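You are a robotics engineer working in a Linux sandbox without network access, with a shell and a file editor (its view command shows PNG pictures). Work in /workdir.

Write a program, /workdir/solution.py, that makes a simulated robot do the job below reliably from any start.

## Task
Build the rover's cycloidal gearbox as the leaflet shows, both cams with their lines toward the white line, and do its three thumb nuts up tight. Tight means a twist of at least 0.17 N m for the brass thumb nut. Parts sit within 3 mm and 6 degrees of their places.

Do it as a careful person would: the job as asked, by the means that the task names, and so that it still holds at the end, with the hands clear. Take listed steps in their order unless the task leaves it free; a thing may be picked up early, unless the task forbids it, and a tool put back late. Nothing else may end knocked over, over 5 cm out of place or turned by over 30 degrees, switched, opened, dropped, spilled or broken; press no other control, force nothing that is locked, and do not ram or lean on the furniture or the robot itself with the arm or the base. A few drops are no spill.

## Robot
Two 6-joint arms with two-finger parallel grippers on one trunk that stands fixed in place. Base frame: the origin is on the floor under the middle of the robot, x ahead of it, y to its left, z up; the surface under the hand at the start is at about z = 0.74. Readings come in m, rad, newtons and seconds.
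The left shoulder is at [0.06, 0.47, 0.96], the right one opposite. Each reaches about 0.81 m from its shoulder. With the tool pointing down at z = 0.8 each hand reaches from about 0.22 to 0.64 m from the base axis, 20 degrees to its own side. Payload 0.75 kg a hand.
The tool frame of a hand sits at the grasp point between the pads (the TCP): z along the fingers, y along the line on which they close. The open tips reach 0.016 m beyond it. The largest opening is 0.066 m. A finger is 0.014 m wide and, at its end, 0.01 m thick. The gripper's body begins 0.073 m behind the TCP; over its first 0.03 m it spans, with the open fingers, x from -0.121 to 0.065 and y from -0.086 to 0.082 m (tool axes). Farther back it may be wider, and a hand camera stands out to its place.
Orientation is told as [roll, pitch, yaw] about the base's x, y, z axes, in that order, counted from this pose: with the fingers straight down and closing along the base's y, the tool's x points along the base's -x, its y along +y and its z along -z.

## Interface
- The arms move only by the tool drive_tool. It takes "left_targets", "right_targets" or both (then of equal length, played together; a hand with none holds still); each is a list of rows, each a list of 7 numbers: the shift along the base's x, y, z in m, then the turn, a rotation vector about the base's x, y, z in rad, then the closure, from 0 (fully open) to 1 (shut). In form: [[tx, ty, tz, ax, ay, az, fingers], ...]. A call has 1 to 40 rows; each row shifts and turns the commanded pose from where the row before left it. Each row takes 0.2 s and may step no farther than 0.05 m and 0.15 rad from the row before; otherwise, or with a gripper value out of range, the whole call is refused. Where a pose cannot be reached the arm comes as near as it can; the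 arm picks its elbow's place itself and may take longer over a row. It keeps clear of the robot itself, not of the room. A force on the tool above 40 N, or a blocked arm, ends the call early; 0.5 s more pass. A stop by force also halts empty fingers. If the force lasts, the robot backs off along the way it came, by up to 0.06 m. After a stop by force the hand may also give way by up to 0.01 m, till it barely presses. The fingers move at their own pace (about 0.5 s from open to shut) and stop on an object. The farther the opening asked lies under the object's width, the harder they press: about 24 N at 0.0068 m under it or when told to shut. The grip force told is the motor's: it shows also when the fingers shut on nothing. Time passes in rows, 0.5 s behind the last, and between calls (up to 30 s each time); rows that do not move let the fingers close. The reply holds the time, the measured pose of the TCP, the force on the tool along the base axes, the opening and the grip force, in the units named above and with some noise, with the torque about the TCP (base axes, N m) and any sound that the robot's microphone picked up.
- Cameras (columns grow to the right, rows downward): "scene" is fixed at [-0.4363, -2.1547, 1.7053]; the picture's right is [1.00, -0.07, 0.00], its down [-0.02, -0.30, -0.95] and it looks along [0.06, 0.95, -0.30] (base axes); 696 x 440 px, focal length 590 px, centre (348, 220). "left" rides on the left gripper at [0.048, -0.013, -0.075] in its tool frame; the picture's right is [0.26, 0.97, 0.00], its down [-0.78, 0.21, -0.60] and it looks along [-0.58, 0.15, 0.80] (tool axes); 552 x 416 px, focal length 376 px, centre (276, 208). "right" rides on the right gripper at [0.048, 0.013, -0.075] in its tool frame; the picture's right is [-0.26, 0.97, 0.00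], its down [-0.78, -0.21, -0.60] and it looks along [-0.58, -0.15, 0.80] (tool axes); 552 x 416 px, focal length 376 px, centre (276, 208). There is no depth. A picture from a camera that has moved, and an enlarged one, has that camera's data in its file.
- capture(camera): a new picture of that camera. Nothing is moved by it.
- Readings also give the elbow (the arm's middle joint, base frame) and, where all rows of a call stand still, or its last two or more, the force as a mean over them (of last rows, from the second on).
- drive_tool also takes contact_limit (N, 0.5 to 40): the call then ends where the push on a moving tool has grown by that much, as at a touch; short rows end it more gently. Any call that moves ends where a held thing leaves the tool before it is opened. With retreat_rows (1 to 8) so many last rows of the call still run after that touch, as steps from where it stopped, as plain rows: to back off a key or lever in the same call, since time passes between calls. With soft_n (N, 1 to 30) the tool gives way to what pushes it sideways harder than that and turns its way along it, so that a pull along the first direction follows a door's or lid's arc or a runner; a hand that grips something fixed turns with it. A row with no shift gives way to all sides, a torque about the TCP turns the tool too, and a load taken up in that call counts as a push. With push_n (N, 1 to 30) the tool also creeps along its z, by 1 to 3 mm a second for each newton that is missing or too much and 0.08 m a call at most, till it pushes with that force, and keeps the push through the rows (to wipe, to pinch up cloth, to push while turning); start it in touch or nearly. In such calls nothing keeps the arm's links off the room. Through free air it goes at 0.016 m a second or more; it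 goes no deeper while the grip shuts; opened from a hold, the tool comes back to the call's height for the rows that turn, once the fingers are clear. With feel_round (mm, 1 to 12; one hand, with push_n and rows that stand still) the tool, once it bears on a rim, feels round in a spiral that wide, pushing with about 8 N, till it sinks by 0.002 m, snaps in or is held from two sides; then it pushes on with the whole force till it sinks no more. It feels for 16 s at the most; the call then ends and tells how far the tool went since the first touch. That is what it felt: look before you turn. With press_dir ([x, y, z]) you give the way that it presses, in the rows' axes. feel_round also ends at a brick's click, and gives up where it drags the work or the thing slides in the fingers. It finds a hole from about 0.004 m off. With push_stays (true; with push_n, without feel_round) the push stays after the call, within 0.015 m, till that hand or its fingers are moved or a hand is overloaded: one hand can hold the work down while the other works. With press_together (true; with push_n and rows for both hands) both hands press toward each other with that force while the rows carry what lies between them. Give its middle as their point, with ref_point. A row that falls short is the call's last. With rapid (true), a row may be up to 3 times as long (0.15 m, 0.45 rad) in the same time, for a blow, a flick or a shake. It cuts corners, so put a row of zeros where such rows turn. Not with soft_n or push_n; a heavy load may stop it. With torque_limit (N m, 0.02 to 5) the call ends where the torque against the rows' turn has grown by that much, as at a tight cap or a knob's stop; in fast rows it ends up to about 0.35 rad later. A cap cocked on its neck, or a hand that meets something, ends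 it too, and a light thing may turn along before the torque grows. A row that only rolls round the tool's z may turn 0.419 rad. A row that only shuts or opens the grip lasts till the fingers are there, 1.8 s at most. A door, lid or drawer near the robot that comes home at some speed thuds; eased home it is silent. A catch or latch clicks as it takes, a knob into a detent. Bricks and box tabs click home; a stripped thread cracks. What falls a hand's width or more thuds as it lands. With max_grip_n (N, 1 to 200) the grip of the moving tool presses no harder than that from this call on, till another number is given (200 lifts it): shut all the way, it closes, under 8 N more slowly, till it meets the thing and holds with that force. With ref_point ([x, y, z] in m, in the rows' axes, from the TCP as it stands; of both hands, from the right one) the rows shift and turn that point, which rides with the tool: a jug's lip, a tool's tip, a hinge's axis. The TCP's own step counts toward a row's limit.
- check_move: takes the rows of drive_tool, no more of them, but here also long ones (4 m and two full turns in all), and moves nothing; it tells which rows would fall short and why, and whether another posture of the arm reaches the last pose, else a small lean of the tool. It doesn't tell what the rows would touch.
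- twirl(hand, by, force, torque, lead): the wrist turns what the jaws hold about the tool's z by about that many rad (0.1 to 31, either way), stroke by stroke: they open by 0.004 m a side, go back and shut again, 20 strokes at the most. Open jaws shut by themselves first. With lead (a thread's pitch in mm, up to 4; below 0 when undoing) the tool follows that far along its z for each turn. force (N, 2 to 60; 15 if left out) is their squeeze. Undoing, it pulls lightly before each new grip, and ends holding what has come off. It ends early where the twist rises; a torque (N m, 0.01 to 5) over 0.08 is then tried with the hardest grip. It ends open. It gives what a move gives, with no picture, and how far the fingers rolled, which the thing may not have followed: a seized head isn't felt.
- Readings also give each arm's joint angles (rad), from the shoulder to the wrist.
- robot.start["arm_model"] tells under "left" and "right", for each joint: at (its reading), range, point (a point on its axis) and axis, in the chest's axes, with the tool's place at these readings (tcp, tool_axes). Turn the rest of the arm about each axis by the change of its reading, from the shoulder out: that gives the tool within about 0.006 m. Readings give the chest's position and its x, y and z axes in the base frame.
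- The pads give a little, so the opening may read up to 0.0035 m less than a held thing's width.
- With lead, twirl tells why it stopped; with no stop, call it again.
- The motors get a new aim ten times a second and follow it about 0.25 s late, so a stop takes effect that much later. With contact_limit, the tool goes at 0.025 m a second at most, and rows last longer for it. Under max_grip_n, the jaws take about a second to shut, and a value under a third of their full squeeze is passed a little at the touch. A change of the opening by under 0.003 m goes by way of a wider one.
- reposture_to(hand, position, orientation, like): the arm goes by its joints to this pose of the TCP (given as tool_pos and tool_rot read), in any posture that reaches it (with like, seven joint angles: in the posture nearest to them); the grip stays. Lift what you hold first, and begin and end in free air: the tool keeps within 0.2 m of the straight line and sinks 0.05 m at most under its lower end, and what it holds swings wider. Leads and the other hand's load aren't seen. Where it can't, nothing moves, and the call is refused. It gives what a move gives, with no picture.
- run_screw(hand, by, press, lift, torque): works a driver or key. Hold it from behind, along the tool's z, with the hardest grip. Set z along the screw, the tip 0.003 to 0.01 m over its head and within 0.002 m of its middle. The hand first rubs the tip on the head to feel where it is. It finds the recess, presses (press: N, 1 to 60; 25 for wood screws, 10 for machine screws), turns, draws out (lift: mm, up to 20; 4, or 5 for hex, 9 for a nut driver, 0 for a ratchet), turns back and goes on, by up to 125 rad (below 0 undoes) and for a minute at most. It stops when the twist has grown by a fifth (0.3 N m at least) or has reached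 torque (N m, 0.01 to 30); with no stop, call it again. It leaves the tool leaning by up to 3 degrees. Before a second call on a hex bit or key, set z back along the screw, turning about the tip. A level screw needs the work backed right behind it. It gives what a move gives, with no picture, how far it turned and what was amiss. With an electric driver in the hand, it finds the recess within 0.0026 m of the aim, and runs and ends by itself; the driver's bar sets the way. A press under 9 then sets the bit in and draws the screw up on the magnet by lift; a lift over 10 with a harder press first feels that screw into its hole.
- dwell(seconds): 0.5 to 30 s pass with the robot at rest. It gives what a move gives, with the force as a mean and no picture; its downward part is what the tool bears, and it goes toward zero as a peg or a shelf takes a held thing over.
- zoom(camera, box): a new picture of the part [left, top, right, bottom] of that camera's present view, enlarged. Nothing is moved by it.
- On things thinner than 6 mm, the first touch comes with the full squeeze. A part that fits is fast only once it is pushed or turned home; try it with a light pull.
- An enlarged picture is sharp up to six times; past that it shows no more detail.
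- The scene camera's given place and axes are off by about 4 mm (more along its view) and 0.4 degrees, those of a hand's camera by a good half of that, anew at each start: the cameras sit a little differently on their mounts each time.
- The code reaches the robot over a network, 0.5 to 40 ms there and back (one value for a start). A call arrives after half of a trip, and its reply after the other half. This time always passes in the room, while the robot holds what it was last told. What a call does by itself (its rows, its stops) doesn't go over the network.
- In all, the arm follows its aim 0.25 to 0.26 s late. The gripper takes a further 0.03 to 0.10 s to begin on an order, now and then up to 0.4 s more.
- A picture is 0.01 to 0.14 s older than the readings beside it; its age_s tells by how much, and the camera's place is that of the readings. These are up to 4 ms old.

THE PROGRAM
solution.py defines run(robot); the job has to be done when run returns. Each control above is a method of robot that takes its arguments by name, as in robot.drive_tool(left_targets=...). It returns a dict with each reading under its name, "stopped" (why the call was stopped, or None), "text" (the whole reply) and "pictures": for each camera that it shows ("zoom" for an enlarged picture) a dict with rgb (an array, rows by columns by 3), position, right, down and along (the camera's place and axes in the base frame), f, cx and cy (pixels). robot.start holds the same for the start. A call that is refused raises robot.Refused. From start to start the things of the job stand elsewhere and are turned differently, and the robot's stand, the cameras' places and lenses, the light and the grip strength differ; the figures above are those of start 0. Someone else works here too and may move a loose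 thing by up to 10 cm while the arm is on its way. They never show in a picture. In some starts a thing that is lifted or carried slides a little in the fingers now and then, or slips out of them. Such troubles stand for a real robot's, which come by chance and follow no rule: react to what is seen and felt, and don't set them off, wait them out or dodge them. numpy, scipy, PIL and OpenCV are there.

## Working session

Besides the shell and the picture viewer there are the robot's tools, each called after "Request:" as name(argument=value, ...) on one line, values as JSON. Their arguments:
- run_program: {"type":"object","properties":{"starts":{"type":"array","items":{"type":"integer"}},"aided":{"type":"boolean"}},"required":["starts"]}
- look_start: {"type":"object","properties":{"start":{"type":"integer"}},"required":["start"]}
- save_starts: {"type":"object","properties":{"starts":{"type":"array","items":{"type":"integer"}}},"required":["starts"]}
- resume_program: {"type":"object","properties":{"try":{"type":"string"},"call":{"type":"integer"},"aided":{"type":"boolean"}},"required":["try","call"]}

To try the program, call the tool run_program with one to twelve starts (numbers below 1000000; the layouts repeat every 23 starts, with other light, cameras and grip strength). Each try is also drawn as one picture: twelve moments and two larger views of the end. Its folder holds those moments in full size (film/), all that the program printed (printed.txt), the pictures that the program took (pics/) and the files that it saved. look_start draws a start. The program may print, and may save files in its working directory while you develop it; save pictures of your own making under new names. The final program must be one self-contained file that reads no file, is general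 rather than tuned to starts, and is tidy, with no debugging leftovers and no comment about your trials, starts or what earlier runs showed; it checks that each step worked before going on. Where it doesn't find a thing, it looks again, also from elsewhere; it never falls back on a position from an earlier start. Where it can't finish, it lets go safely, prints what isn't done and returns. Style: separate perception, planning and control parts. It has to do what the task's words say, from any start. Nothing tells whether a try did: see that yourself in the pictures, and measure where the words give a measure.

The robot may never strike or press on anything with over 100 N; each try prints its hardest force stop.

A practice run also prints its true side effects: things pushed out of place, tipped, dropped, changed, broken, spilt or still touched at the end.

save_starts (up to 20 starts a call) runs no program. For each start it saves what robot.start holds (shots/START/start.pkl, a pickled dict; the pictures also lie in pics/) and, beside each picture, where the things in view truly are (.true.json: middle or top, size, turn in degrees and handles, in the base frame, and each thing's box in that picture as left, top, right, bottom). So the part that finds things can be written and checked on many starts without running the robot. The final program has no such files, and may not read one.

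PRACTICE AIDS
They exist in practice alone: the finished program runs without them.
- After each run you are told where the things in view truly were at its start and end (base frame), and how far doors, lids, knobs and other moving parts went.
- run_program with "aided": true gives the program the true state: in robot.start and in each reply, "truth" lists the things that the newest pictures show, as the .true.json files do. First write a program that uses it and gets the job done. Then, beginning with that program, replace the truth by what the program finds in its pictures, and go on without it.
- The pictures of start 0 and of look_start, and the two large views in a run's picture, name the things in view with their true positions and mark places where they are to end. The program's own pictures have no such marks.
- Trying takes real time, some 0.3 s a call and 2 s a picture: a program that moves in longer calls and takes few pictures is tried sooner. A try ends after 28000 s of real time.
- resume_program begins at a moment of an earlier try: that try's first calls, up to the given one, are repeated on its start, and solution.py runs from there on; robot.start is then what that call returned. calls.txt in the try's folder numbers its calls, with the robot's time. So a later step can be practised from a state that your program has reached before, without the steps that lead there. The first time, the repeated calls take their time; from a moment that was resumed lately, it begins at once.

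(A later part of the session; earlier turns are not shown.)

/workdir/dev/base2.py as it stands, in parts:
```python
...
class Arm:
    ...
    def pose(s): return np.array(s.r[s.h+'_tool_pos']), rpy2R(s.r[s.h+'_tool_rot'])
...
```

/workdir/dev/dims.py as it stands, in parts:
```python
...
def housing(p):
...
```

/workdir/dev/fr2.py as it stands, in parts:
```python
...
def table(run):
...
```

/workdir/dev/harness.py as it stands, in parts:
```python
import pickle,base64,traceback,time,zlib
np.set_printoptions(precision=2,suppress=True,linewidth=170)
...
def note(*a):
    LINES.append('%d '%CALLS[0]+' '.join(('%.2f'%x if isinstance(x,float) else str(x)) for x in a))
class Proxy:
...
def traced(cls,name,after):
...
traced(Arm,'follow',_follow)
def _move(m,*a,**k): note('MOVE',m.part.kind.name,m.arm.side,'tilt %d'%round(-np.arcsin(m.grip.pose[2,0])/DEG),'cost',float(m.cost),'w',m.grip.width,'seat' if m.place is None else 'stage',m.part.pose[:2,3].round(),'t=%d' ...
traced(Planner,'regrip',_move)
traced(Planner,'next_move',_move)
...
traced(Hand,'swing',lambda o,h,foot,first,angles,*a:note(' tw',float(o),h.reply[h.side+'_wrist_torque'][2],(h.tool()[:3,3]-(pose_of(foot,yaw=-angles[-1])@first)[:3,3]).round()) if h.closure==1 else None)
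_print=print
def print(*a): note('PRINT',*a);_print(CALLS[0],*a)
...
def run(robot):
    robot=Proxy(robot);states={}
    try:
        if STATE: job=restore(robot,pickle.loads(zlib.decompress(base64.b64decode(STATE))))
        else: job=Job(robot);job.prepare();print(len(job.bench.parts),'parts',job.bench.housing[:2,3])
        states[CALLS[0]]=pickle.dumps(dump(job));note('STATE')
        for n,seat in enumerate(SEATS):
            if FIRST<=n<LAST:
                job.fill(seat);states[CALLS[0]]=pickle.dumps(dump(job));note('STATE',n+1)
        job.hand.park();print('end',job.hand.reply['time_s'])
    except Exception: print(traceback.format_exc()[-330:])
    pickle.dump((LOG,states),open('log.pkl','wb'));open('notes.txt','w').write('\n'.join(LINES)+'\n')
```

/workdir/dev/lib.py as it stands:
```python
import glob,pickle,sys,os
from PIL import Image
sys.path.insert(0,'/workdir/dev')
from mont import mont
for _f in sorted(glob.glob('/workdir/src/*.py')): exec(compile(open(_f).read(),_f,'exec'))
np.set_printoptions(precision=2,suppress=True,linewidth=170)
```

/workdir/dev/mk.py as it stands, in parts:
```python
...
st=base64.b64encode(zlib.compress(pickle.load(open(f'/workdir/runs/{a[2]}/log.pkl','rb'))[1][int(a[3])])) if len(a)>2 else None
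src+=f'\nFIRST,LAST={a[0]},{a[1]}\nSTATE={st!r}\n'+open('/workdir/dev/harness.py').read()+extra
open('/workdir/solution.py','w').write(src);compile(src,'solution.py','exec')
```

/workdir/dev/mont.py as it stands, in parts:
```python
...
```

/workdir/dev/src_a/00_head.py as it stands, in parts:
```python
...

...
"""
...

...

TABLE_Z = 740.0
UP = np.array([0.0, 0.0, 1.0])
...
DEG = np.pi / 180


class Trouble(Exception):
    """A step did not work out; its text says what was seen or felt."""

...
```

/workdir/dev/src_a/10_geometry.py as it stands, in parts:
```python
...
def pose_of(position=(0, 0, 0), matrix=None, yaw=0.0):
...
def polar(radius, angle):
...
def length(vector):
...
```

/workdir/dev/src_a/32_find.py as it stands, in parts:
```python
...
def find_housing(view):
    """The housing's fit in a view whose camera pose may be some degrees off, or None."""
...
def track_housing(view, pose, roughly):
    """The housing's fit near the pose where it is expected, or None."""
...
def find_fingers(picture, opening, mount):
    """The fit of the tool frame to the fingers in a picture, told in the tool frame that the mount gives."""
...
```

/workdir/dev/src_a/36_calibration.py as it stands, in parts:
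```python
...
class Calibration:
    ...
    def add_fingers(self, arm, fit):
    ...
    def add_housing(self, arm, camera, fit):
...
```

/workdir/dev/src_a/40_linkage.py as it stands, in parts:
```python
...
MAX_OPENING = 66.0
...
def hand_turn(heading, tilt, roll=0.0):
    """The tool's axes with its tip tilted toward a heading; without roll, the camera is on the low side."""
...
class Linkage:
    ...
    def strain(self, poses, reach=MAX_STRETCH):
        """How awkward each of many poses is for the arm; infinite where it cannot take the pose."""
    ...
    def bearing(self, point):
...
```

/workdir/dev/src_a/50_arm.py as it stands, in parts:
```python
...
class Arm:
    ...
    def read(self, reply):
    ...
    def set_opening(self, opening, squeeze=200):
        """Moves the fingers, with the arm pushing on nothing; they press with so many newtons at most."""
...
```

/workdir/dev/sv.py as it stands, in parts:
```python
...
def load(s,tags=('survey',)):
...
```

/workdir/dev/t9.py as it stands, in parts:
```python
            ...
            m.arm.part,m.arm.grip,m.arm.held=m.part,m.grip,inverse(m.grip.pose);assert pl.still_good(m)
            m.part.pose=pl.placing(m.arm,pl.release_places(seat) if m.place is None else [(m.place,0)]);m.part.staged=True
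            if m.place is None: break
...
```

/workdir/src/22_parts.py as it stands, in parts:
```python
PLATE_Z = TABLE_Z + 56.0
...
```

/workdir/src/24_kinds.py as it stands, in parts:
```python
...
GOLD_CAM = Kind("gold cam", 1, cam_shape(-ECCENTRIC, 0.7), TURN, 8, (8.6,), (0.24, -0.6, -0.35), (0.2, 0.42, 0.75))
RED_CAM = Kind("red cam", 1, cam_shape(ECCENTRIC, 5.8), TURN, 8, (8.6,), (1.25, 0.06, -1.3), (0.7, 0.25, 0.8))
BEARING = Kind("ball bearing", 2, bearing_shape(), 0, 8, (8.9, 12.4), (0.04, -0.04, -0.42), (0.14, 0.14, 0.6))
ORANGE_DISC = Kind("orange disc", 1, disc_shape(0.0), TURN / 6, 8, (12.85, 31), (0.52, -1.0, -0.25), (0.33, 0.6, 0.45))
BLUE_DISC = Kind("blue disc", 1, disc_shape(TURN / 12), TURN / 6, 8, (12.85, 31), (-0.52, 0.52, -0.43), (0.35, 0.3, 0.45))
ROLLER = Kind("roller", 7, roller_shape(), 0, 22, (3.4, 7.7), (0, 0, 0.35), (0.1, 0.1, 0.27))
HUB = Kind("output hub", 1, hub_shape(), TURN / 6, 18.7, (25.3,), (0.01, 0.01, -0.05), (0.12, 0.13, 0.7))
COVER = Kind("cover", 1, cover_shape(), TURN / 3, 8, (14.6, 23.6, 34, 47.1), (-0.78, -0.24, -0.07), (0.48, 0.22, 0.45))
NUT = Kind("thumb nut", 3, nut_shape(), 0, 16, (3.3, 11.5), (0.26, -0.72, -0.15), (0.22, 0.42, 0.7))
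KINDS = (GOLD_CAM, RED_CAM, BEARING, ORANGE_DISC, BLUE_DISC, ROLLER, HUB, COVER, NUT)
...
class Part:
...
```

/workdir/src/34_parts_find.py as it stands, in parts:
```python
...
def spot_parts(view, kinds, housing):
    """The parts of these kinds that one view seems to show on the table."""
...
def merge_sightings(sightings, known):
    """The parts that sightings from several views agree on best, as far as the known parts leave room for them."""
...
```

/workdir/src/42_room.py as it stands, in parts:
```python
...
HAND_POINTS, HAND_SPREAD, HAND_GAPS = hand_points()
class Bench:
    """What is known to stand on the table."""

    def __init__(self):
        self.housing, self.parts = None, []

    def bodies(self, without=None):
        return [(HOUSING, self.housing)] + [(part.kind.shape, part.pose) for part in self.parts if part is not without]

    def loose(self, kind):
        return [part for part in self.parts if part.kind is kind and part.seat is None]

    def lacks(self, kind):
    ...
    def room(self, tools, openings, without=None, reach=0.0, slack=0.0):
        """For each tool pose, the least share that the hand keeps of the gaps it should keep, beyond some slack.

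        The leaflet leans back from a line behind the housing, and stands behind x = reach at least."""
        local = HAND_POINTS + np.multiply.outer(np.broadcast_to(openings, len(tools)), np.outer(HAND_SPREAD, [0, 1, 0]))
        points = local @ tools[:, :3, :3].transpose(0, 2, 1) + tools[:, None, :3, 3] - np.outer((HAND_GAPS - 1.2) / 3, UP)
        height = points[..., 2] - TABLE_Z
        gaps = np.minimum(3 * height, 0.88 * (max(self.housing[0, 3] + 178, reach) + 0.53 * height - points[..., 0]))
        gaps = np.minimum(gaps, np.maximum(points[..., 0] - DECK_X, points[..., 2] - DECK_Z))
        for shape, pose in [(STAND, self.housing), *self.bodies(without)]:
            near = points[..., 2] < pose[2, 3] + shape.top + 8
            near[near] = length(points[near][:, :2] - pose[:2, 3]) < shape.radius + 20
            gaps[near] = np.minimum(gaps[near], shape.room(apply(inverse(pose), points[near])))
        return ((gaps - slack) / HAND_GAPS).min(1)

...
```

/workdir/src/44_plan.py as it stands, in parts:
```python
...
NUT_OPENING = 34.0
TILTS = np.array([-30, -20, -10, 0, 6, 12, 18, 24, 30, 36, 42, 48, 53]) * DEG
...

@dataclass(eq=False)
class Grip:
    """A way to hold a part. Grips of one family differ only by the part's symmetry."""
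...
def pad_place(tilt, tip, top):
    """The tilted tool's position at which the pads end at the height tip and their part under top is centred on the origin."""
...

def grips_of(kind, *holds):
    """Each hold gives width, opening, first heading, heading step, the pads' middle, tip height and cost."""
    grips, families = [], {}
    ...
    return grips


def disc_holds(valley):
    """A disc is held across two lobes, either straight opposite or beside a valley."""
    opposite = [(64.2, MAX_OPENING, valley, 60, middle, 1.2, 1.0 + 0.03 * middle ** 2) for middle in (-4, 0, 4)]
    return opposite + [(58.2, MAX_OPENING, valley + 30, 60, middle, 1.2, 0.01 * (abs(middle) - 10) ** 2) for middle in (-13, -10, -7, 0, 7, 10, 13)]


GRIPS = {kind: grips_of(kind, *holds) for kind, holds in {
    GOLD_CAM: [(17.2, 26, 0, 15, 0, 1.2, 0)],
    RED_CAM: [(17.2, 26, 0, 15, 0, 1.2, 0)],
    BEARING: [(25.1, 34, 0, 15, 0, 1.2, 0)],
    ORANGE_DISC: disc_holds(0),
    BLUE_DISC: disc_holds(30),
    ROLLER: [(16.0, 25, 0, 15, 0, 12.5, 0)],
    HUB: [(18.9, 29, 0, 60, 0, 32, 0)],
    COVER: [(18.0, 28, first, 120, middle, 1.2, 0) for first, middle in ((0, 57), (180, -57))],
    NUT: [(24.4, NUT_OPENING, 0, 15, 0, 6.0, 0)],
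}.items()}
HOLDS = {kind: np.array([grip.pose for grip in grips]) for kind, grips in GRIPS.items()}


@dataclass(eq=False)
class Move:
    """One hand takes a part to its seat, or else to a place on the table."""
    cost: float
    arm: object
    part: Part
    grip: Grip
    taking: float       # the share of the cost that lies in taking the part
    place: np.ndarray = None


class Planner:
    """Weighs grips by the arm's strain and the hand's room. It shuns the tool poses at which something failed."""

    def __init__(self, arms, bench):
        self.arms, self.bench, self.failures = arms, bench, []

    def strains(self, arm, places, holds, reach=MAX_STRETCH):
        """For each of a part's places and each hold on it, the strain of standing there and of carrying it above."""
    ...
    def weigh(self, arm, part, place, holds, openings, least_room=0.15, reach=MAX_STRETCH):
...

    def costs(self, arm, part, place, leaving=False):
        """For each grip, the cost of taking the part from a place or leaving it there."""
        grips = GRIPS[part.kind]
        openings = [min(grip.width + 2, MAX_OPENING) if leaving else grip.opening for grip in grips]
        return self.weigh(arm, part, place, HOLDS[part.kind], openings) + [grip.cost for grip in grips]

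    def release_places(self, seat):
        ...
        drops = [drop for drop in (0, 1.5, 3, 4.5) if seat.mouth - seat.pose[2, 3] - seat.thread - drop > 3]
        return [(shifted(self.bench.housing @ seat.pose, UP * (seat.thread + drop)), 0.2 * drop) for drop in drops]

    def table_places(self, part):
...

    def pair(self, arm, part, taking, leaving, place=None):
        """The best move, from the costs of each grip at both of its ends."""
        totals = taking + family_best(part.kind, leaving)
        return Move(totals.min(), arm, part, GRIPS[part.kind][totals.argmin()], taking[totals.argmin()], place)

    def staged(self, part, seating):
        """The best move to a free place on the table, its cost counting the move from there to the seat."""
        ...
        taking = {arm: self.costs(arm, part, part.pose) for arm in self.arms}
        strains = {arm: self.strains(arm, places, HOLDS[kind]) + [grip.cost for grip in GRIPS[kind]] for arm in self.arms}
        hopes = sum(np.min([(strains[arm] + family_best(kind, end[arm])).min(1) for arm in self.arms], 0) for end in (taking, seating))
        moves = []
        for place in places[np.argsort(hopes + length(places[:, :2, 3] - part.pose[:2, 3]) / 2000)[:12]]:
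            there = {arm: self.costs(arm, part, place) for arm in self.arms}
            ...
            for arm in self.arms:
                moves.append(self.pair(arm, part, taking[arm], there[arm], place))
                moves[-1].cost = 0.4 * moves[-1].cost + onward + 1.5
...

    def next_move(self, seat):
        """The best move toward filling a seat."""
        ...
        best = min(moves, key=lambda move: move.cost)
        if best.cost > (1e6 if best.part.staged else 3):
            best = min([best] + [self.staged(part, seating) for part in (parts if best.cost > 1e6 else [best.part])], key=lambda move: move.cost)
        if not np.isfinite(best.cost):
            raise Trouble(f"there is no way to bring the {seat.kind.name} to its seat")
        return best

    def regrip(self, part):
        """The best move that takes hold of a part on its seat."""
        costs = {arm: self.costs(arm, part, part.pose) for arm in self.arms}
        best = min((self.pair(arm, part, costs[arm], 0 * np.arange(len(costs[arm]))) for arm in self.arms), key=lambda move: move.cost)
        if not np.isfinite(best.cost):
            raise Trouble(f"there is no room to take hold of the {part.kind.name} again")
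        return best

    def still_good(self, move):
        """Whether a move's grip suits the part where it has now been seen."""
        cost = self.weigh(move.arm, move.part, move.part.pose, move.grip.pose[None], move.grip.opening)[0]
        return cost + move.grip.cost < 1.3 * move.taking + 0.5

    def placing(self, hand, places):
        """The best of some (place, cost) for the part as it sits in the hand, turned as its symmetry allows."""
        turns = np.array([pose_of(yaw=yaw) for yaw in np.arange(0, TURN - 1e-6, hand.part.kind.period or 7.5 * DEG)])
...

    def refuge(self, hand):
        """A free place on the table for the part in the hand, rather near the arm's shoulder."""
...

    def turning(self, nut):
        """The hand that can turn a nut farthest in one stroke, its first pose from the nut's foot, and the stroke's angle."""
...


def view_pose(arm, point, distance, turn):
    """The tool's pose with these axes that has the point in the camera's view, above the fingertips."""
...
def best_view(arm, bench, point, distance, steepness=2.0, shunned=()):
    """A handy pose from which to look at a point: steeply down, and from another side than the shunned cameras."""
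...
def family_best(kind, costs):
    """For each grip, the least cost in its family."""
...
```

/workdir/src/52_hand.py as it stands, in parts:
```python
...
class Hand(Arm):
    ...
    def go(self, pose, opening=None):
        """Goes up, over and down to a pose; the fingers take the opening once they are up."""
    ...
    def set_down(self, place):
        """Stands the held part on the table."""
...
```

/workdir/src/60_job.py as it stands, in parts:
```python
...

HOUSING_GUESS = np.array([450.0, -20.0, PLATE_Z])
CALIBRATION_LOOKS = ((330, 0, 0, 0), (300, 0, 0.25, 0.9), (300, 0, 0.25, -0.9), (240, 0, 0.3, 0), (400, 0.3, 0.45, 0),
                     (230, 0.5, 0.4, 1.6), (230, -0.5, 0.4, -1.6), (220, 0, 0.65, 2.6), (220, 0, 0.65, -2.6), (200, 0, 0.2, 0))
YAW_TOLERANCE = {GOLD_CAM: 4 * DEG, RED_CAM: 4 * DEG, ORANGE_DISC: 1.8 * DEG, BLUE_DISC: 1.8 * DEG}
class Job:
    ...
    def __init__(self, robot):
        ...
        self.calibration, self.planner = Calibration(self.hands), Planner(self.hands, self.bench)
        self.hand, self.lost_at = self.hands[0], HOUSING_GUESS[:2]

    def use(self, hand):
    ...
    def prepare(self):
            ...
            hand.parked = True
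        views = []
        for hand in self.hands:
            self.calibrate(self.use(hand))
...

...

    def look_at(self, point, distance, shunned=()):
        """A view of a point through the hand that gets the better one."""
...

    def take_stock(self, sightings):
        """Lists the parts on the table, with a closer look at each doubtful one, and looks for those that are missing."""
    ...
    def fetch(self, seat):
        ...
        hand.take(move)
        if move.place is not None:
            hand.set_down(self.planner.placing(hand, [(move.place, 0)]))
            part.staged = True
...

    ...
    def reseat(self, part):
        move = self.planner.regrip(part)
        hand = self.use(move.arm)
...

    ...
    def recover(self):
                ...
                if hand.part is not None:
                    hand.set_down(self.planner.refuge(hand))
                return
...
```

```bash
cd /workdir/dev; cat > t17.py <<'E'
from sv import *
KN={k.name:k for k in KINDS}
_,_,arms=load(3,());parts,H=pickle.load(open(f'lay3.pkl','rb'));b=Bench();b.housing=H;b.parts=[Part(KN[n],P) for n,P in parts if P[0,3]-H[0,3]<240]
print([(p.kind.name[:3],*(p.pose[:2,3]).round()) for p in b.parts if p.pose[0,3]>540])
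p=min(b.parts,key=lambda p:length(p.pose[:2,3]-(601,-49)))
for tip in (12.5,15,17):
  for side,a in arms.items():
    res=[]
    for t in np.arange(-45,60,1.5):
        g=pose_of(pad_place(t*DEG,tip,21.3),hand_turn(0,t*DEG));hs=np.arange(0,360,2.5);T=np.array([pose_of(p.pose[:3,3],yaw=h*DEG)@g for h in hs])
        st=a.linkage.strain(T,594);ok=np.isfinite(st)
        if ok.any():
            r=b.room(T[ok],22,p,p.pose[0,3]+16);k=r.argmax();res.append((round(r[k],2),t,hs[ok][k],round(st[ok][k],1)))
    print(tip,side,[tuple(map(float,x)) for x in sorted(res)[::-1][:4]])
E
python t17.py
```

```text
[('cov', np.float64(552.0), np.float64(-421.0)), ('ora', np.float64(648.0), np.float64(258.0)), ('thu', np.float64(658.0), np.float64(-134.0)), ('rol', np.float64(601.0), np.float64(-49.0)), ('rol', np.float64(676.0), np.float64(85.0)), ('bal', np.float64(579.0), np.float64(45.0))]
12.5 left []
12.5 right [(0.62, 30.0, 12.5, 0.5), (0.32, 27.0, 52.5, 0.5), (0.24, 28.5, 52.5, 0.4), (0.0, 57.0, 87.5, 1.0)]
15 left [(1.72, 58.5, 295.0, 1.0)]
15 right [(0.67, 30.0, 60.0, 0.5), (0.58, 31.5, 12.5, 0.5), (0.24, 28.5, 52.5, 0.5), (0.12, 27.0, 35.0, 0.5)]
17 left [(4.42, 55.5, 297.5, 0.8), (2.72, 58.5, 295.0, 1.0)]
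17 right [(0.71, 31.5, 60.0, 0.4), (0.65, 33.0, 7.5, 0.5), (0.62, 30.0, 60.0, 0.5), (0.44, 27.0, 37.5, 0.5)]
```

```bash
cd /workdir; python - <<'E'
def sub(f,a,b):
    s=open(f).read();assert s.count(a)==1,(f,a,s.count(a));open(f,'w').write(s.replace(a,b))
f='src/44_plan.py'
s=open(f).read()
a=s.index('def grips_of');b=s.index('@dataclass(eq=False)\nclass Move')
s=s[:a]+'''def disc_holds(valley):
    """A disc is held across two lobes, either straight opposite or beside a valley."""
    opposite = [(64.2, MAX_OPENING, valley, 60, middle, 1.2, 1.0 + 0.03 * middle ** 2) for middle in (-4, 0, 4)]
    return opposite + [(58.2, MAX_OPENING, valley + 30, 60, middle, 1.2, 0.01 * (abs(middle) - 10) ** 2) for middle in (-13, -10, -7, 0, 7, 10, 13)]


# Each hold gives width, opening, first heading, heading step (0 all round), the pads' middle, tip height and cost.
HOLDS = {
    GOLD_CAM: [(17.2, 26, 0, 0, 0, 1.2, 0)],
    RED_CAM: [(17.2, 26, 0, 0, 0, 1.2, 0)],
    BEARING: [(25.1, 34, 0, 0, 0, 1.2, 0)],
    ORANGE_DISC: disc_holds(0),
    BLUE_DISC: disc_holds(30),
    ROLLER: [(16.0, 25, 0, 0, 0, 12.5, 0)],
    HUB: [(18.9, 29, 0, 60, 0, 32, 0)],
    COVER: [(18.0, 28, first, 120, middle, 1.2, 0) for first, middle in ((0, 57), (180, -57))],
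    NUT: [(24.4, NUT_OPENING, 0, 0, 0, 6.0, 0)],
}


def grips_of(kind, tilts, round_step, lifts=(0,)):
    grips, families = [], {}
    for number, lift, tilt in itertools.product(range(len(HOLDS[kind])), lifts, tilts):
        width, opening, first, step, middle, tip, cost = HOLDS[kind][number]
        if kind.shape.top - tip - lift < 5:
            continue
        pose = pose_of(pad_place(tilt, tip + lift, kind.shape.top - 0.7) + (middle, 0, 0), hand_turn(0, tilt))
        for heading in range(first, first + 360, step or round_step):
            family = families.setdefault((number, lift, tilt, heading % round(kind.period / DEG) if kind.period else 0), len(families))
            grips.append(Grip(pose_of(yaw=heading * DEG) @ pose, width, opening, tip + lift, family, cost + 0.4 * lift + (tilt / 0.5) ** 2))
    return grips


GRIPS = {kind: grips_of(kind, TILTS, 15) for kind in KINDS}


'''+s[b:]
open(f,'w').write(s)
sub(f,'''    """One hand takes a part to its seat, or else to a place on the table."""''','''    """One hand takes a part to its seat, or else to one of some (place, cost) on the table."""''')
sub(f,"    place: np.ndarray = None\n","    places: list = None\n")
sub(f,'''    def costs(self, arm, part, place, leaving=False):
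        """For each grip, the cost of taking the part from a place or leaving it there."""
        grips = GRIPS[part.kind]
        openings = [min(grip.width + 2, MAX_OPENING) if leaving else grip.opening for grip in grips]
        return self.weigh(arm, part, place, HOLDS[part.kind], openings) + [grip.cost for grip in grips]
''','''    def costs(self, arm, part, place, leaving=False, grips=None):
        """For each grip, the cost of taking the part from a place or leaving it there."""
        grips = grips or GRIPS[part.kind]
        openings = [min(grip.width + 2, MAX_OPENING) if leaving else grip.opening for grip in grips]
        return self.weigh(arm, part, place, np.array([grip.pose for grip in grips]), openings) + [grip.cost for grip in grips]
''')
sub(f,"def pair(self, arm, part, taking, leaving, place=None):","def pair(self, arm, part, taking, leaving, places=None):")
sub(f,"taking[totals.argmin()], place)","taking[totals.argmin()], places)")
sub(f,"        strains = {arm: self.strains(arm, places, HOLDS[kind]) +","        holds = np.array([grip.pose for grip in GRIPS[kind]])\n        strains = {arm: self.strains(arm, places, holds) +")
sub(f,"taking[arm], there[arm], place))","taking[arm], there[arm], [(place, 0)]))")
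s=open(f).read()
a=s.index('        if best.cost > (1e6 if');b=s.index('    def still_good')
s=s[:a]+'''        if best.cost > (1e6 if best.part.staged else 3):
            best = min(best, self.staged(best.part, seating), key=lambda move: move.cost)
        return best if best.cost < (1e6 if best.part.staged else 14) else self.any_grip(best.part)

    def any_grip(self, part):
        """The best move that gets hold of a part at all, from a much finer choice of grips."""
        grips = grips_of(part.kind, np.arange(-39, 58, 3) * DEG, 5, (0, 1.5, 3, 4.5))
        costs = np.array([self.costs(arm, part, part.pose, grips=grips) for arm in self.arms])
        if not np.isfinite(costs.min()):
            raise Trouble(f"there is no room to take hold of the {part.kind.name}")
        arm, grip = np.unravel_index(costs.argmin(), costs.shape)
        return Move(costs.min(), self.arms[arm], part, grips[grip], costs.min(), self.refuges(self.arms[arm], part))

    def refuges(self, arm, part):
        """Free (place, cost) on the table that are handy for this arm, and not far off for the other."""
        places = self.table_places(part)
        away = {each: length(places[:, :2, 3] - each.linkage.shoulder[:2]) for each in self.arms}
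        costs = np.maximum(away[arm] - 500, 0) / 100 + np.max(list(away.values()), 0) / 200
        return [(places[k], costs[k]) for k in np.argsort(costs)[:80]]

'''+s[b:]
a=s.index('    def refuge(self, hand)');b=s.index('    def turning')
s=s[:a]+s[b:]
open(f,'w').write(s)
f='src/60_job.py'
sub(f,'''move.place is not None:
            hand.set_down(self.planner.placing(hand, [(move.place, 0)]))''','''move.places:
            hand.set_down(self.planner.placing(hand, move.places))''')
sub(f,'self.planner.regrip(part)','self.planner.any_grip(part)')
sub(f,'self.planner.refuge(hand)','self.planner.placing(hand, self.planner.refuges(hand, hand.part))')
sub('dev/harness.py',"'seat' if m.place is None","'seat' if m.places is None")
sub('dev/harness.py',"traced(Planner,'regrip',_move)","traced(Planner,'any_grip',_move)")
s=open('dev/t9.py').read().replace('m.place is None','m.places is None').replace('[(m.place,0)]','m.places');open('dev/t9.py','w').write(s)
E
cd dev; python t9.py 3; cd ..; python dev/mk.py 0 18
```

```text
3 [ 500. -110.] 51s  gol:r30/3.0 bal:r0/0.3 ora:l12/2.6>r6/0.8 red:r6/0.3 bal:l24/2.7>r6/0.4 blu:r6/0.5 rol:r12/0.8 rol:r24/2.4 rol:l0/2.4>r12/0.9 rol:r30/8.2>r12/1.0 rol:l30/2.8 rol:l0/2.0>r6/0.5 rol:l42/3.7>r0/0.2 out:r6/0.1 cov:r0/0.1 thu:r6/0.1[r0:307] thu:r30/2.7[r36:127] thu:r0/0.0[r0:315]
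```

Request:
run_program(starts=[0,1,2,3,4,5,6,7,8,9,10,11])

```text
start 0: the simulator could not run this start; take another

start 1: the simulator could not run this start; take another

start 2: the program ran to its end; ended at 77 s after 27 calls; force stops 0; side effects: none; picture: runs/032_start2/film.png
truly, at the start (base frame, m): gold cam middle [0.521, 0.011, 0.744], turned 159.0 degrees; ball bearing middle [0.311, 0.227, 0.744], turned -4.0 degrees; orange lobed disc middle [0.534, 0.255, 0.744], turned 12.0 degrees; red cam middle [0.469, -0.22, 0.744], turned -19.0 degrees; ball bearing middle [0.378, -0.255, 0.744], turned 85.0 degrees; blue lobed disc middle [0.304, -0.284, 0.744], turned -112.0 degrees; white roller middle [0.367, 0.311, 0.751], turned -167.0 degrees; white roller middle [0.435, 0.126, 0.751], turned 0.0 degrees; white roller middle [0.327, 0.167, 0.751], turned 9.0 degrees; white roller middle [0.288, -0.142, 0.751], turned 135.0 degrees; white roller middle [0.514, -0.056, 0.751], turned -162.0 degrees; white roller middle [0.522, 0.334, 0.751], turned 3.0 degrees; output hub middle [0.315, 0.073, 0.763], turned -178.0 degrees; green gearbox cover middle [0.498, -0.336, 0.744], turned -99.0 degrees; brass thumb nut middle [0.531, -0.146, 0.748], turned 50.0 degrees; brass thumb nut middle [0.281, -0.359, 0.748], turned 124.0 degrees
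truly, at the end (base frame, m): gold cam middle [0.521, 0.011, 0.744], turned 159.0 degrees; orange lobed disc middle [0.534, 0.255, 0.744], turned 12.0 degrees; red cam middle [0.469, -0.22, 0.744], turned -19.0 degrees; ball bearing middle [0.378, -0.255, 0.744], turned 85.0 degrees; blue lobed disc middle [0.304, -0.284, 0.744], turned -112.0 degrees; white roller middle [0.288, -0.142, 0.751], turned 135.0 degrees; white roller middle [0.514, -0.056, 0.751], turned -162.0 degrees; output hub middle [0.315, 0.073, 0.763], turned -178.0 degrees; green gearbox cover middle [0.498, -0.336, 0.744], turned -99.0 degrees; brass thumb nut middle [0.531, -0.146, 0.748], turned 50.0 degrees; brass thumb nut middle [0.281, -0.359, 0.748], turned 124.0 degrees; brass thumb nut middle [0.283, -0.032, 0.748], turned -81.0 degrees; gearbox leaflet middle [0.727, -0.118, 0.873], turned -79.0 degrees
27                        ~~~~~~~~~~~^^
  File "solution.py", line 1708, in prepare
    self.calibrate(self.use(hand))
    ~~~~~~~~~~~~~~^^^^^^^^^^^^^^^^
  File "solution.py", line 1733, in calibrate
    raise Trouble(f"the {hand.side} camera does not find the housing")
<run_path>.Trouble: the left camera does not find the housing

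start 3: the simulator could not run this start; take another

start 4: the simulator could not run this start; take another

start 5: the simulator could not run this start; take another

start 6: the simulator could not run this start; take another

start 7: the simulator could not run this start; take another

start 8: the simulator could not run this start; take another

start 9: the simulator could not run this start; take another

start 10: the simulator could not run this start; take another

start 11: the simulator could not run this start; take another
```

```bash
cd /workdir; ls runs | tail -14; ls runs/032_start2/pics; cat runs/032_start2/calls.txt | cut -c1-150 | head -30; python dev/mont.py 4 0.5 1.2 $(ls runs/032_start2/pics/*left.png | tail -12); free -g; df -h /workdir | tail -1; du -sh runs
```

```text
030_start6
031_start6
032_start0
032_start1
032_start10
032_start11
032_start2
032_start3
032_start4
032_start5
032_start6
032_start7
032_start8
032_start9
000_left.json
000_left.png
000_right.json
000_right.png
000_scene.json
000_scene.png
004_left.json
004_left.png
007_left.json
007_left.png
009_left.json
009_left.png
012_left.json
012_left.png
015_left.json
015_left.png
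018_left.json
018_left.png
021_left.json
021_left.png
024_left.json
024_left.png
027_left.json
027_left.png
030_left.json
030_left.png
034_left.json
034_left.png
037_left.json
037_left.png
1 1.6 s reposture_to
2 3.5 s reposture_to
3 4.9 s drive_tool
4 4.9 s capture
5 6.0 s drive_tool
6 6.0 s capture
7 10.2 s drive_tool
8 10.2 s capture
9 15.6 s drive_tool
10 15.6 s capture
11 22.2 s drive_tool
12 22.2 s capture
13 27.5 s drive_tool
14 27.5 s capture
15 32.6 s drive_tool
16 32.6 s capture
17 39.5 s drive_tool
18 39.5 s capture
19 49.7 s drive_tool
20 49.7 s capture
21 59.8 s drive_tool
22 59.8 s capture
23 69.4 s drive_tool
24 70.8 s drive_tool
25 70.8 s capture
26 77.5 s drive_tool
27 77.5 s capture
               total        used        free      shared  buff/cache   available
Mem:               3           0           3           0           0           3
Swap:              0           0           0
/dev/vda        252G  2.3G   79G   3% /
889M	runs
```

View /workdir/pics/a.png

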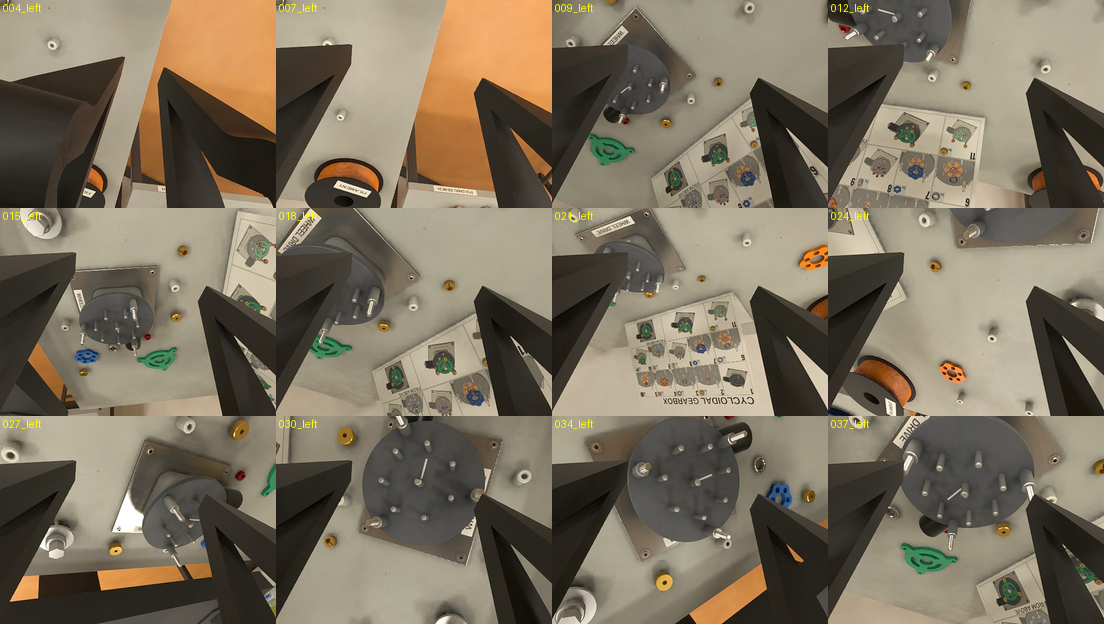

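```bash
cd /workdir; for s in 0 1 3 4 5 6 7 8 9 10 11; do echo "$s: $(ls -la --time-style=+%T runs/032_start$s | awk 'NR>3{printf "%s(%s,%s) ",$7,$5,$6}') pics $(ls runs/032_start$s/pics 2>/dev/null| wc -l)"; done; ls -la --time-style=+%T runs/032_start2; ls -la --time-style=+%T runs/032_start0/pics | tail -3; cat runs/032_start0/printed.txt | tail
```

```text
0: .link(4096,11:41:18) pics(4096,11:41:17) printed.txt(0,11:38:20) solution.py(100987,11:38:19)  pics 88
1: .link(4096,11:41:06) pics(4096,11:41:06) printed.txt(0,11:37:58) solution.py(100987,11:37:57)  pics 90
3: .link(4096,11:41:46) pics(4096,11:41:45) printed.txt(0,11:38:46) solution.py(100987,11:38:45)  pics 88
4: .link(4096,11:41:07) pics(4096,11:41:07) printed.txt(0,11:37:58) solution.py(100987,11:37:56)  pics 90
5: .link(4096,11:42:12) pics(4096,11:42:12) printed.txt(0,11:38:49) solution.py(100987,11:38:47)  pics 90
6: .link(4096,11:41:18) pics(4096,11:41:18) printed.txt(0,11:38:22) solution.py(100987,11:38:20)  pics 86
7: .link(4096,11:41:01) pics(4096,11:41:01) printed.txt(0,11:37:58) solution.py(100987,11:37:56)  pics 88
8: .link(4096,11:41:19) pics(4096,11:41:19) printed.txt(0,11:38:21) solution.py(100987,11:38:20)  pics 88
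9: .link(4096,11:41:34) pics(4096,11:41:34) printed.txt(0,11:38:22) solution.py(100987,11:38:20)  pics 90
10: .link(4096,11:42:07) pics(4096,11:42:07) printed.txt(0,11:38:49) solution.py(100987,11:38:48)  pics 90
11: .link(4096,11:40:54) pics(4096,11:40:54) printed.txt(0,11:37:58) solution.py(100987,11:37:57)  pics 88
total 1436
drwxr-xr-x  4 agent agent    4096 11:40:39 .
drwxr-xr-x 76 agent agent    4096 11:38:48 ..
-rw-r--r--  1 agent agent     520 00:00:00 calls.txt
drwxr-xr-x  2 agent agent    4096 11:40:39 film
-rw-r--r--  1 agent agent 1277322 00:00:00 film.png
-rw-r--r--  1 agent agent   60761 11:40:30 log.pkl
-rw-r--r--  1 agent agent     396 11:40:30 notes.txt
drwxr-xr-x  2 agent agent    4096 11:40:28 pics
-rw-r--r--  1 agent agent     334 11:40:30 printed.txt
-rw-r--r--  1 agent agent  100987 11:38:46 solution.py
-rw-r--r-- 1 agent agent 242464 00:00:00 105_right.png
-rw-r--r-- 1 agent agent    197 00:00:00 107_right.json
-rw-r--r-- 1 agent agent 238232 00:00:00 107_right.png
```

```bash
cd /workdir/dev; dmesg 2>/dev/null | tail -5; ls -la ../runs/032_start0/.link | tail -5; ps aux --sort=-rss | head -5 | cut -c1-150; cat > t18.py <<'E'
import resource,time
t=time.process_time()
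from sv import *
m=lambda:resource.getrusage(0).ru_maxrss//1024
print('import',m(),time.process_time()-t)
v,H,arms=load(0);print('load',m(),time.process_time()-t)
S=[p for w in v for p in spot_parts(w,KINDS,H)];print('spot',m(),time.process_time()-t)
b=Bench();b.housing=H;b.parts=merge_sightings(S,[]);pl=Planner(list(arms.values()),b)
for k in (0,2,6,14):
    pl.next_move(SEATS[k]);print('plan',k,m(),time.process_time()-t)
pl.any_grip(b.loose(ROLLER)[0]);print('any',m(),time.process_time()-t)
E
python t18.py; nproc; python -c "
import cv2;print(cv2.getNumThreads())"
```

```text
-rw-r--r-- 1 agent agent 1002 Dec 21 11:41 call86
-rw-r--r-- 1 agent agent   63 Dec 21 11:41 call87
-rw-r--r-- 1 agent agent 1569 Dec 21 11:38 call9
-rw-r--r-- 1 agent agent    5 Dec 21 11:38 pid
-rw-r--r-- 1 agent agent    0 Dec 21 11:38 up
USER       PID %CPU %MEM    VSZ   RSS TTY      STAT START   TIME COMMAND
root         1  0.5  0.3  67992 13684 ?        S<Ll 07:37   1:28 /process_api --firecracker-init --addr 0.0.0.0:2024 --max-ws-buffer-size 32768 --bloc
agent     7601  0.0  0.1   7112  4176 ?        R    11:53   0:00 ps aux --sort=-rss
agent      445  0.0  0.0   6068  3576 ?        Ss   07:37   0:01 bash /dev/fd/3
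import 138 3.3377825469999998
load 256 4.097003473
spot 434 46.826553494
plan 0 435 47.926076365
plan 2 467 55.240708744
plan 6 467 56.627567920000004
plan 14 467 56.777641217
any 1022 62.023690467
2
2
```

```bash
cd /workdir; rm -rf runs/032_start{0,1,3,4,5,6,7,8,9,10,11}/.link; grep -n "least_squares\|field" src/*; cd dev; cat > t19.py <<'E'
import cProfile,pstats,resource
m=lambda:resource.getrusage(0).ru_maxrss//1024
import numpy;print(m())
import cv2;print(m())
from scipy import ndimage;print(m())
from sv import *
print(m())
cv2.setNumThreads(1)
v,H,arms=load(0)
cProfile.run('S=[p for w in v[:9] for p in spot_parts(w,KINDS,H)]','/tmp/p')
pstats.Stats('/tmp/p').sort_stats('tottime').print_stats(12)
E
OPENBLAS_NUM_THREADS=1 python t19.py | cut -c1-130 | grep -v '^$'
```

```text
src/00_head.py:7:from dataclasses import dataclass, field
src/00_head.py:12:from scipy.optimize import least_squares
28
43
74
139
Mon Dec 21 11:55:03 2026    /tmp/p
         1843091 function calls in 22.949 seconds
   Ordered by: internal time
   List reduced from 245 to 12 due to restriction <12>
   ncalls  tottime  percall  cumtime  percall filename:lineno(function)
      243    5.984    0.025    5.984    0.025 {filter2D}
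    26466    1.176    0.000    1.176    0.000 {method 'reduce' of 'numpy.ufunc' objects}
     1563    1.135    0.001    2.861    0.002 /workdir/src/20_shape.py:83(hides)
      162    0.874    0.005    0.874    0.005 {built-in method scipy.ndimage._nd_image.min_or_max_filter1d}
     1563    0.853    0.001    1.326    0.001 /workdir/src/20_shape.py:69(contains)
    10344    0.836    0.000    0.836    0.000 /workdir/src/30_fit.py:27(project)
      152    0.662    0.004    6.892    0.045 /workdir/src/30_fit.py:159(search_shape)
     9969    0.652    0.000    0.666    0.000 /workdir/src/10_geometry.py:24(apply)
    24460    0.549    0.000    0.549    0.000 {built-in method numpy._core._multiarray_umath.c_einsum}
     3071    0.503    0.000    1.312    0.000 /workdir/src/30_fit.py:34(shows)
```

```bash
cd /workdir; cat > dev/ed.py <<'E'
def sub(f,a,b):
    f='/workdir/'+f;s=open(f).read();assert s.count(a)==1,(f,a,s.count(a));open(f,'w').write(s.replace(a,b))
def cut(f,a,b,new):
    f='/workdir/'+f;s=open(f).read();assert s.count(a)==1,(f,a,s.count(a));i=s.index(a);j=s.index(b,i) if b else len(s);open(f,'w').write(s[:i]+new+s[j:])
E
cd dev; python - <<'E'
from ed import *
sub('src/00_head.py','from scipy.optimize import least_squares\n','')
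sub('src/00_head.py','dataclass, field','dataclass')
sub('src/42_room.py','''        local = HAND_POINTS + np.multiply.outer(np.broadcast_to(openings, len(tools)), np.outer(HAND_SPREAD, [0, 1, 0]))
''','''        openings = np.broadcast_to(openings, len(tools))
        return np.concatenate([self._room(tools[k:k + 50], openings[k:k + 50], without, reach, slack) for k in range(0, len(tools), 50)])

    def _room(self, tools, openings, without, reach, slack):
        local = HAND_POINTS + np.multiply.outer(openings, np.outer(HAND_SPREAD, [0, 1, 0]))
''')
cut('src/44_plan.py','        holds = np.array([grip.pose for grip in GRIPS[kind]])\n','        moves = []\n        for place in places[np','''        holds, own = np.array([grip.pose for grip in GRIPS[kind]]), np.array([grip.cost for grip in GRIPS[kind]])
        hopes = []
        for some in np.array_split(places, 1 + len(places) // 40):
            strains = {arm: self.strains(arm, some, holds) + own for arm in self.arms}
            hopes.extend(sum(np.min([(strains[arm] + family_best(kind, end[arm])).min(1) for arm in self.arms], 0) for end in (taking, seating)))
''')
f='src/60_job.py'
cut(f,'        views = []\n        for hand in self.hands:','    def look_at','''        sightings = []
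        for hand in self.hands[::-1]:
            self.find_own_fingers(self.use(hand))
            self.search_housing(hand)
            self.calibrate(hand)
            sightings += self.survey(hand)
        self.take_stock(sightings)

    def find_own_fingers(self, hand):
        for opening in (20, MAX_OPENING):
            hand.set_opening(opening)
            fit = find_fingers(hand.look()[0], hand.opening, hand.mount)
            if fit.score > 0.7:
                self.calibration.add_fingers(hand, fit)

    def learn_from(self, hand, view, fit):
        if fit:
            self.calibration.add_housing(hand, view[1], fit)
            self.bench.housing = self.calibration.housing
        return bool(fit)

    def search_housing(self, hand):
        """Looks about in front of the robot until the hand's camera finds the housing."""
        for distance, number in itertools.product((330, 260), range(9)):
            point = self.bench.housing[:3, 3] + np.r_[polar(42 * np.sqrt(number), -2.4 * number), 0]
            hand.go(best_view(hand, self.bench, point, distance))
            view = hand.look()
            if self.learn_from(hand, view, find_housing(view)):
                return
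        raise Trouble(f"the {hand.side} camera does not find the housing")

    def calibrate(self, hand):
        """Looks at the housing from all round; where that fails often, once more."""
        pending = list(CALIBRATION_LOOKS)
        for _ in range(2):
            for look in list(pending):
                distance, heading, tilt, roll = look
                point = self.bench.housing[:3, 3]
                poses = [view_pose(hand, point, distance * farther, hand_turn(hand.linkage.bearing(point) + heading, tilt + more, roll))
                         for farther in (1, 1.2, 1.4) for more in np.arange(0, 0.5, 0.05)]
                pose = next((pose for pose in poses if pose[2, 3] > PLATE_Z + 30 and np.isfinite(hand.linkage.strain(pose))), None)
                if pose is not None:
                    hand.go(pose)
                    view = hand.look()
                    if self.learn_from(hand, view, track_housing(view, point_pose, len(pending) > 6) or find_housing(view)):
                        pending.remove(look)
            if len(pending) < 3:
                return
        if len(pending) > 5:
            raise Trouble(f"the {hand.side} camera shows the housing too seldom to steer by")

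    def survey(self, hand):
        """Sightings of parts on the hand's half of the table."""
        side, sightings = np.sign(hand.linkage.shoulder[1]), []
        for row, y in enumerate((60, 230, 400)):
            for x in (-140, 0, 135)[::1 - 2 * (row % 2)]:
                point = np.r_[self.bench.housing[:2, 3] + (x, side * (y + 60 * (x == 0 and row == 0))), TABLE_Z]
                hand.go(best_view(hand, self.bench, point, 320, 1.0), MAX_OPENING)
                sightings += spot_parts(hand.look(), KINDS, self.bench.housing)
        return sightings

'''.replace('point_pose','self.bench.housing'))
sub(f,'HOUSING_GUESS = np.array([450.0, -20.0, PLATE_Z])\n','')
sub(f,'''CALIBRATION_LOOKS = ((330, 0, 0, 0), (300, 0, 0.25, 0.9), (300, 0, 0.25, -0.9), (240, 0, 0.3, 0), (400, 0.3, 0.45, 0),
                     (230''','''CALIBRATION_LOOKS = ((300, 0, 0.25, 0.9), (300, 0, 0.25, -0.9), (240, 0, 0.3, 0), (400, 0.3, 0.45, 0),
                     (230''')
sub(f,"self.hands[0], HOUSING_GUESS[:2]","self.hands[0], self.bench.housing[:2, 3]")
sub('src/42_room.py','''    """What is known to stand on the table."""

    def __init__(self):
        self.housing, self.parts = None, []''','''    """What is known to stand on the table. Until the housing is found, it is sought straight ahead."""

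    def __init__(self):
        self.housing, self.parts = pose_of((450, 0, PLATE_Z)), []''')
sub('src/00_head.py','TABLE_Z = 740.0','cv2.setNumThreads(1)\n\nTABLE_Z = 740.0')
sub('dev/harness.py',"print('end',job.hand.reply['time_s'])","print('end',job.hand.reply['time_s'],'cpu %d'%time.process_time(),'MB',resource.getrusage(0).ru_maxrss//1024)")
sub('dev/harness.py',"import pickle,","import resource,pickle,")
sub('dev/harness.py',"    LINES.append('%d '%CALLS[0]+' '.join(('%.2f'%x if isinstance(x,float) else str(x)) for x in a))","    open('notes.txt','a').write('%d '%CALLS[0]+' '.join(('%.2f'%x if isinstance(x,float) else str(x)) for x in a)+'\\n')")
sub('dev/harness.py',";open('notes.txt','w').write('\\n'.join(LINES)+'\\n')","")
sub('dev/harness.py',"_print=print","traced(Job,'learn_from',lambda o,j,h,v,f:note(' cal',h.side,f and '%.2f'%f.score))\n_print=print")
E
sed -i 's/^v,H,arms=load(0).*/_,H,arms=load(0,());v=load(0)[0][:0]/; s/^S=.*/parts,H=pickle.load(open("lay0.pkl","rb"));KN={k.name:k for k in KINDS};S=[Part(KN[n],P,1) for n,P in parts]/' t18.py; python t18.py; cd ..; python dev/mk.py 0 18
```

```text
import 122 2.951386717
plan 0 242 4.585215234
plan 2 242 12.529754890000001
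plan 6 242 13.788992227
plan 14 242 13.940218803
any 242 19.014089509999998
```

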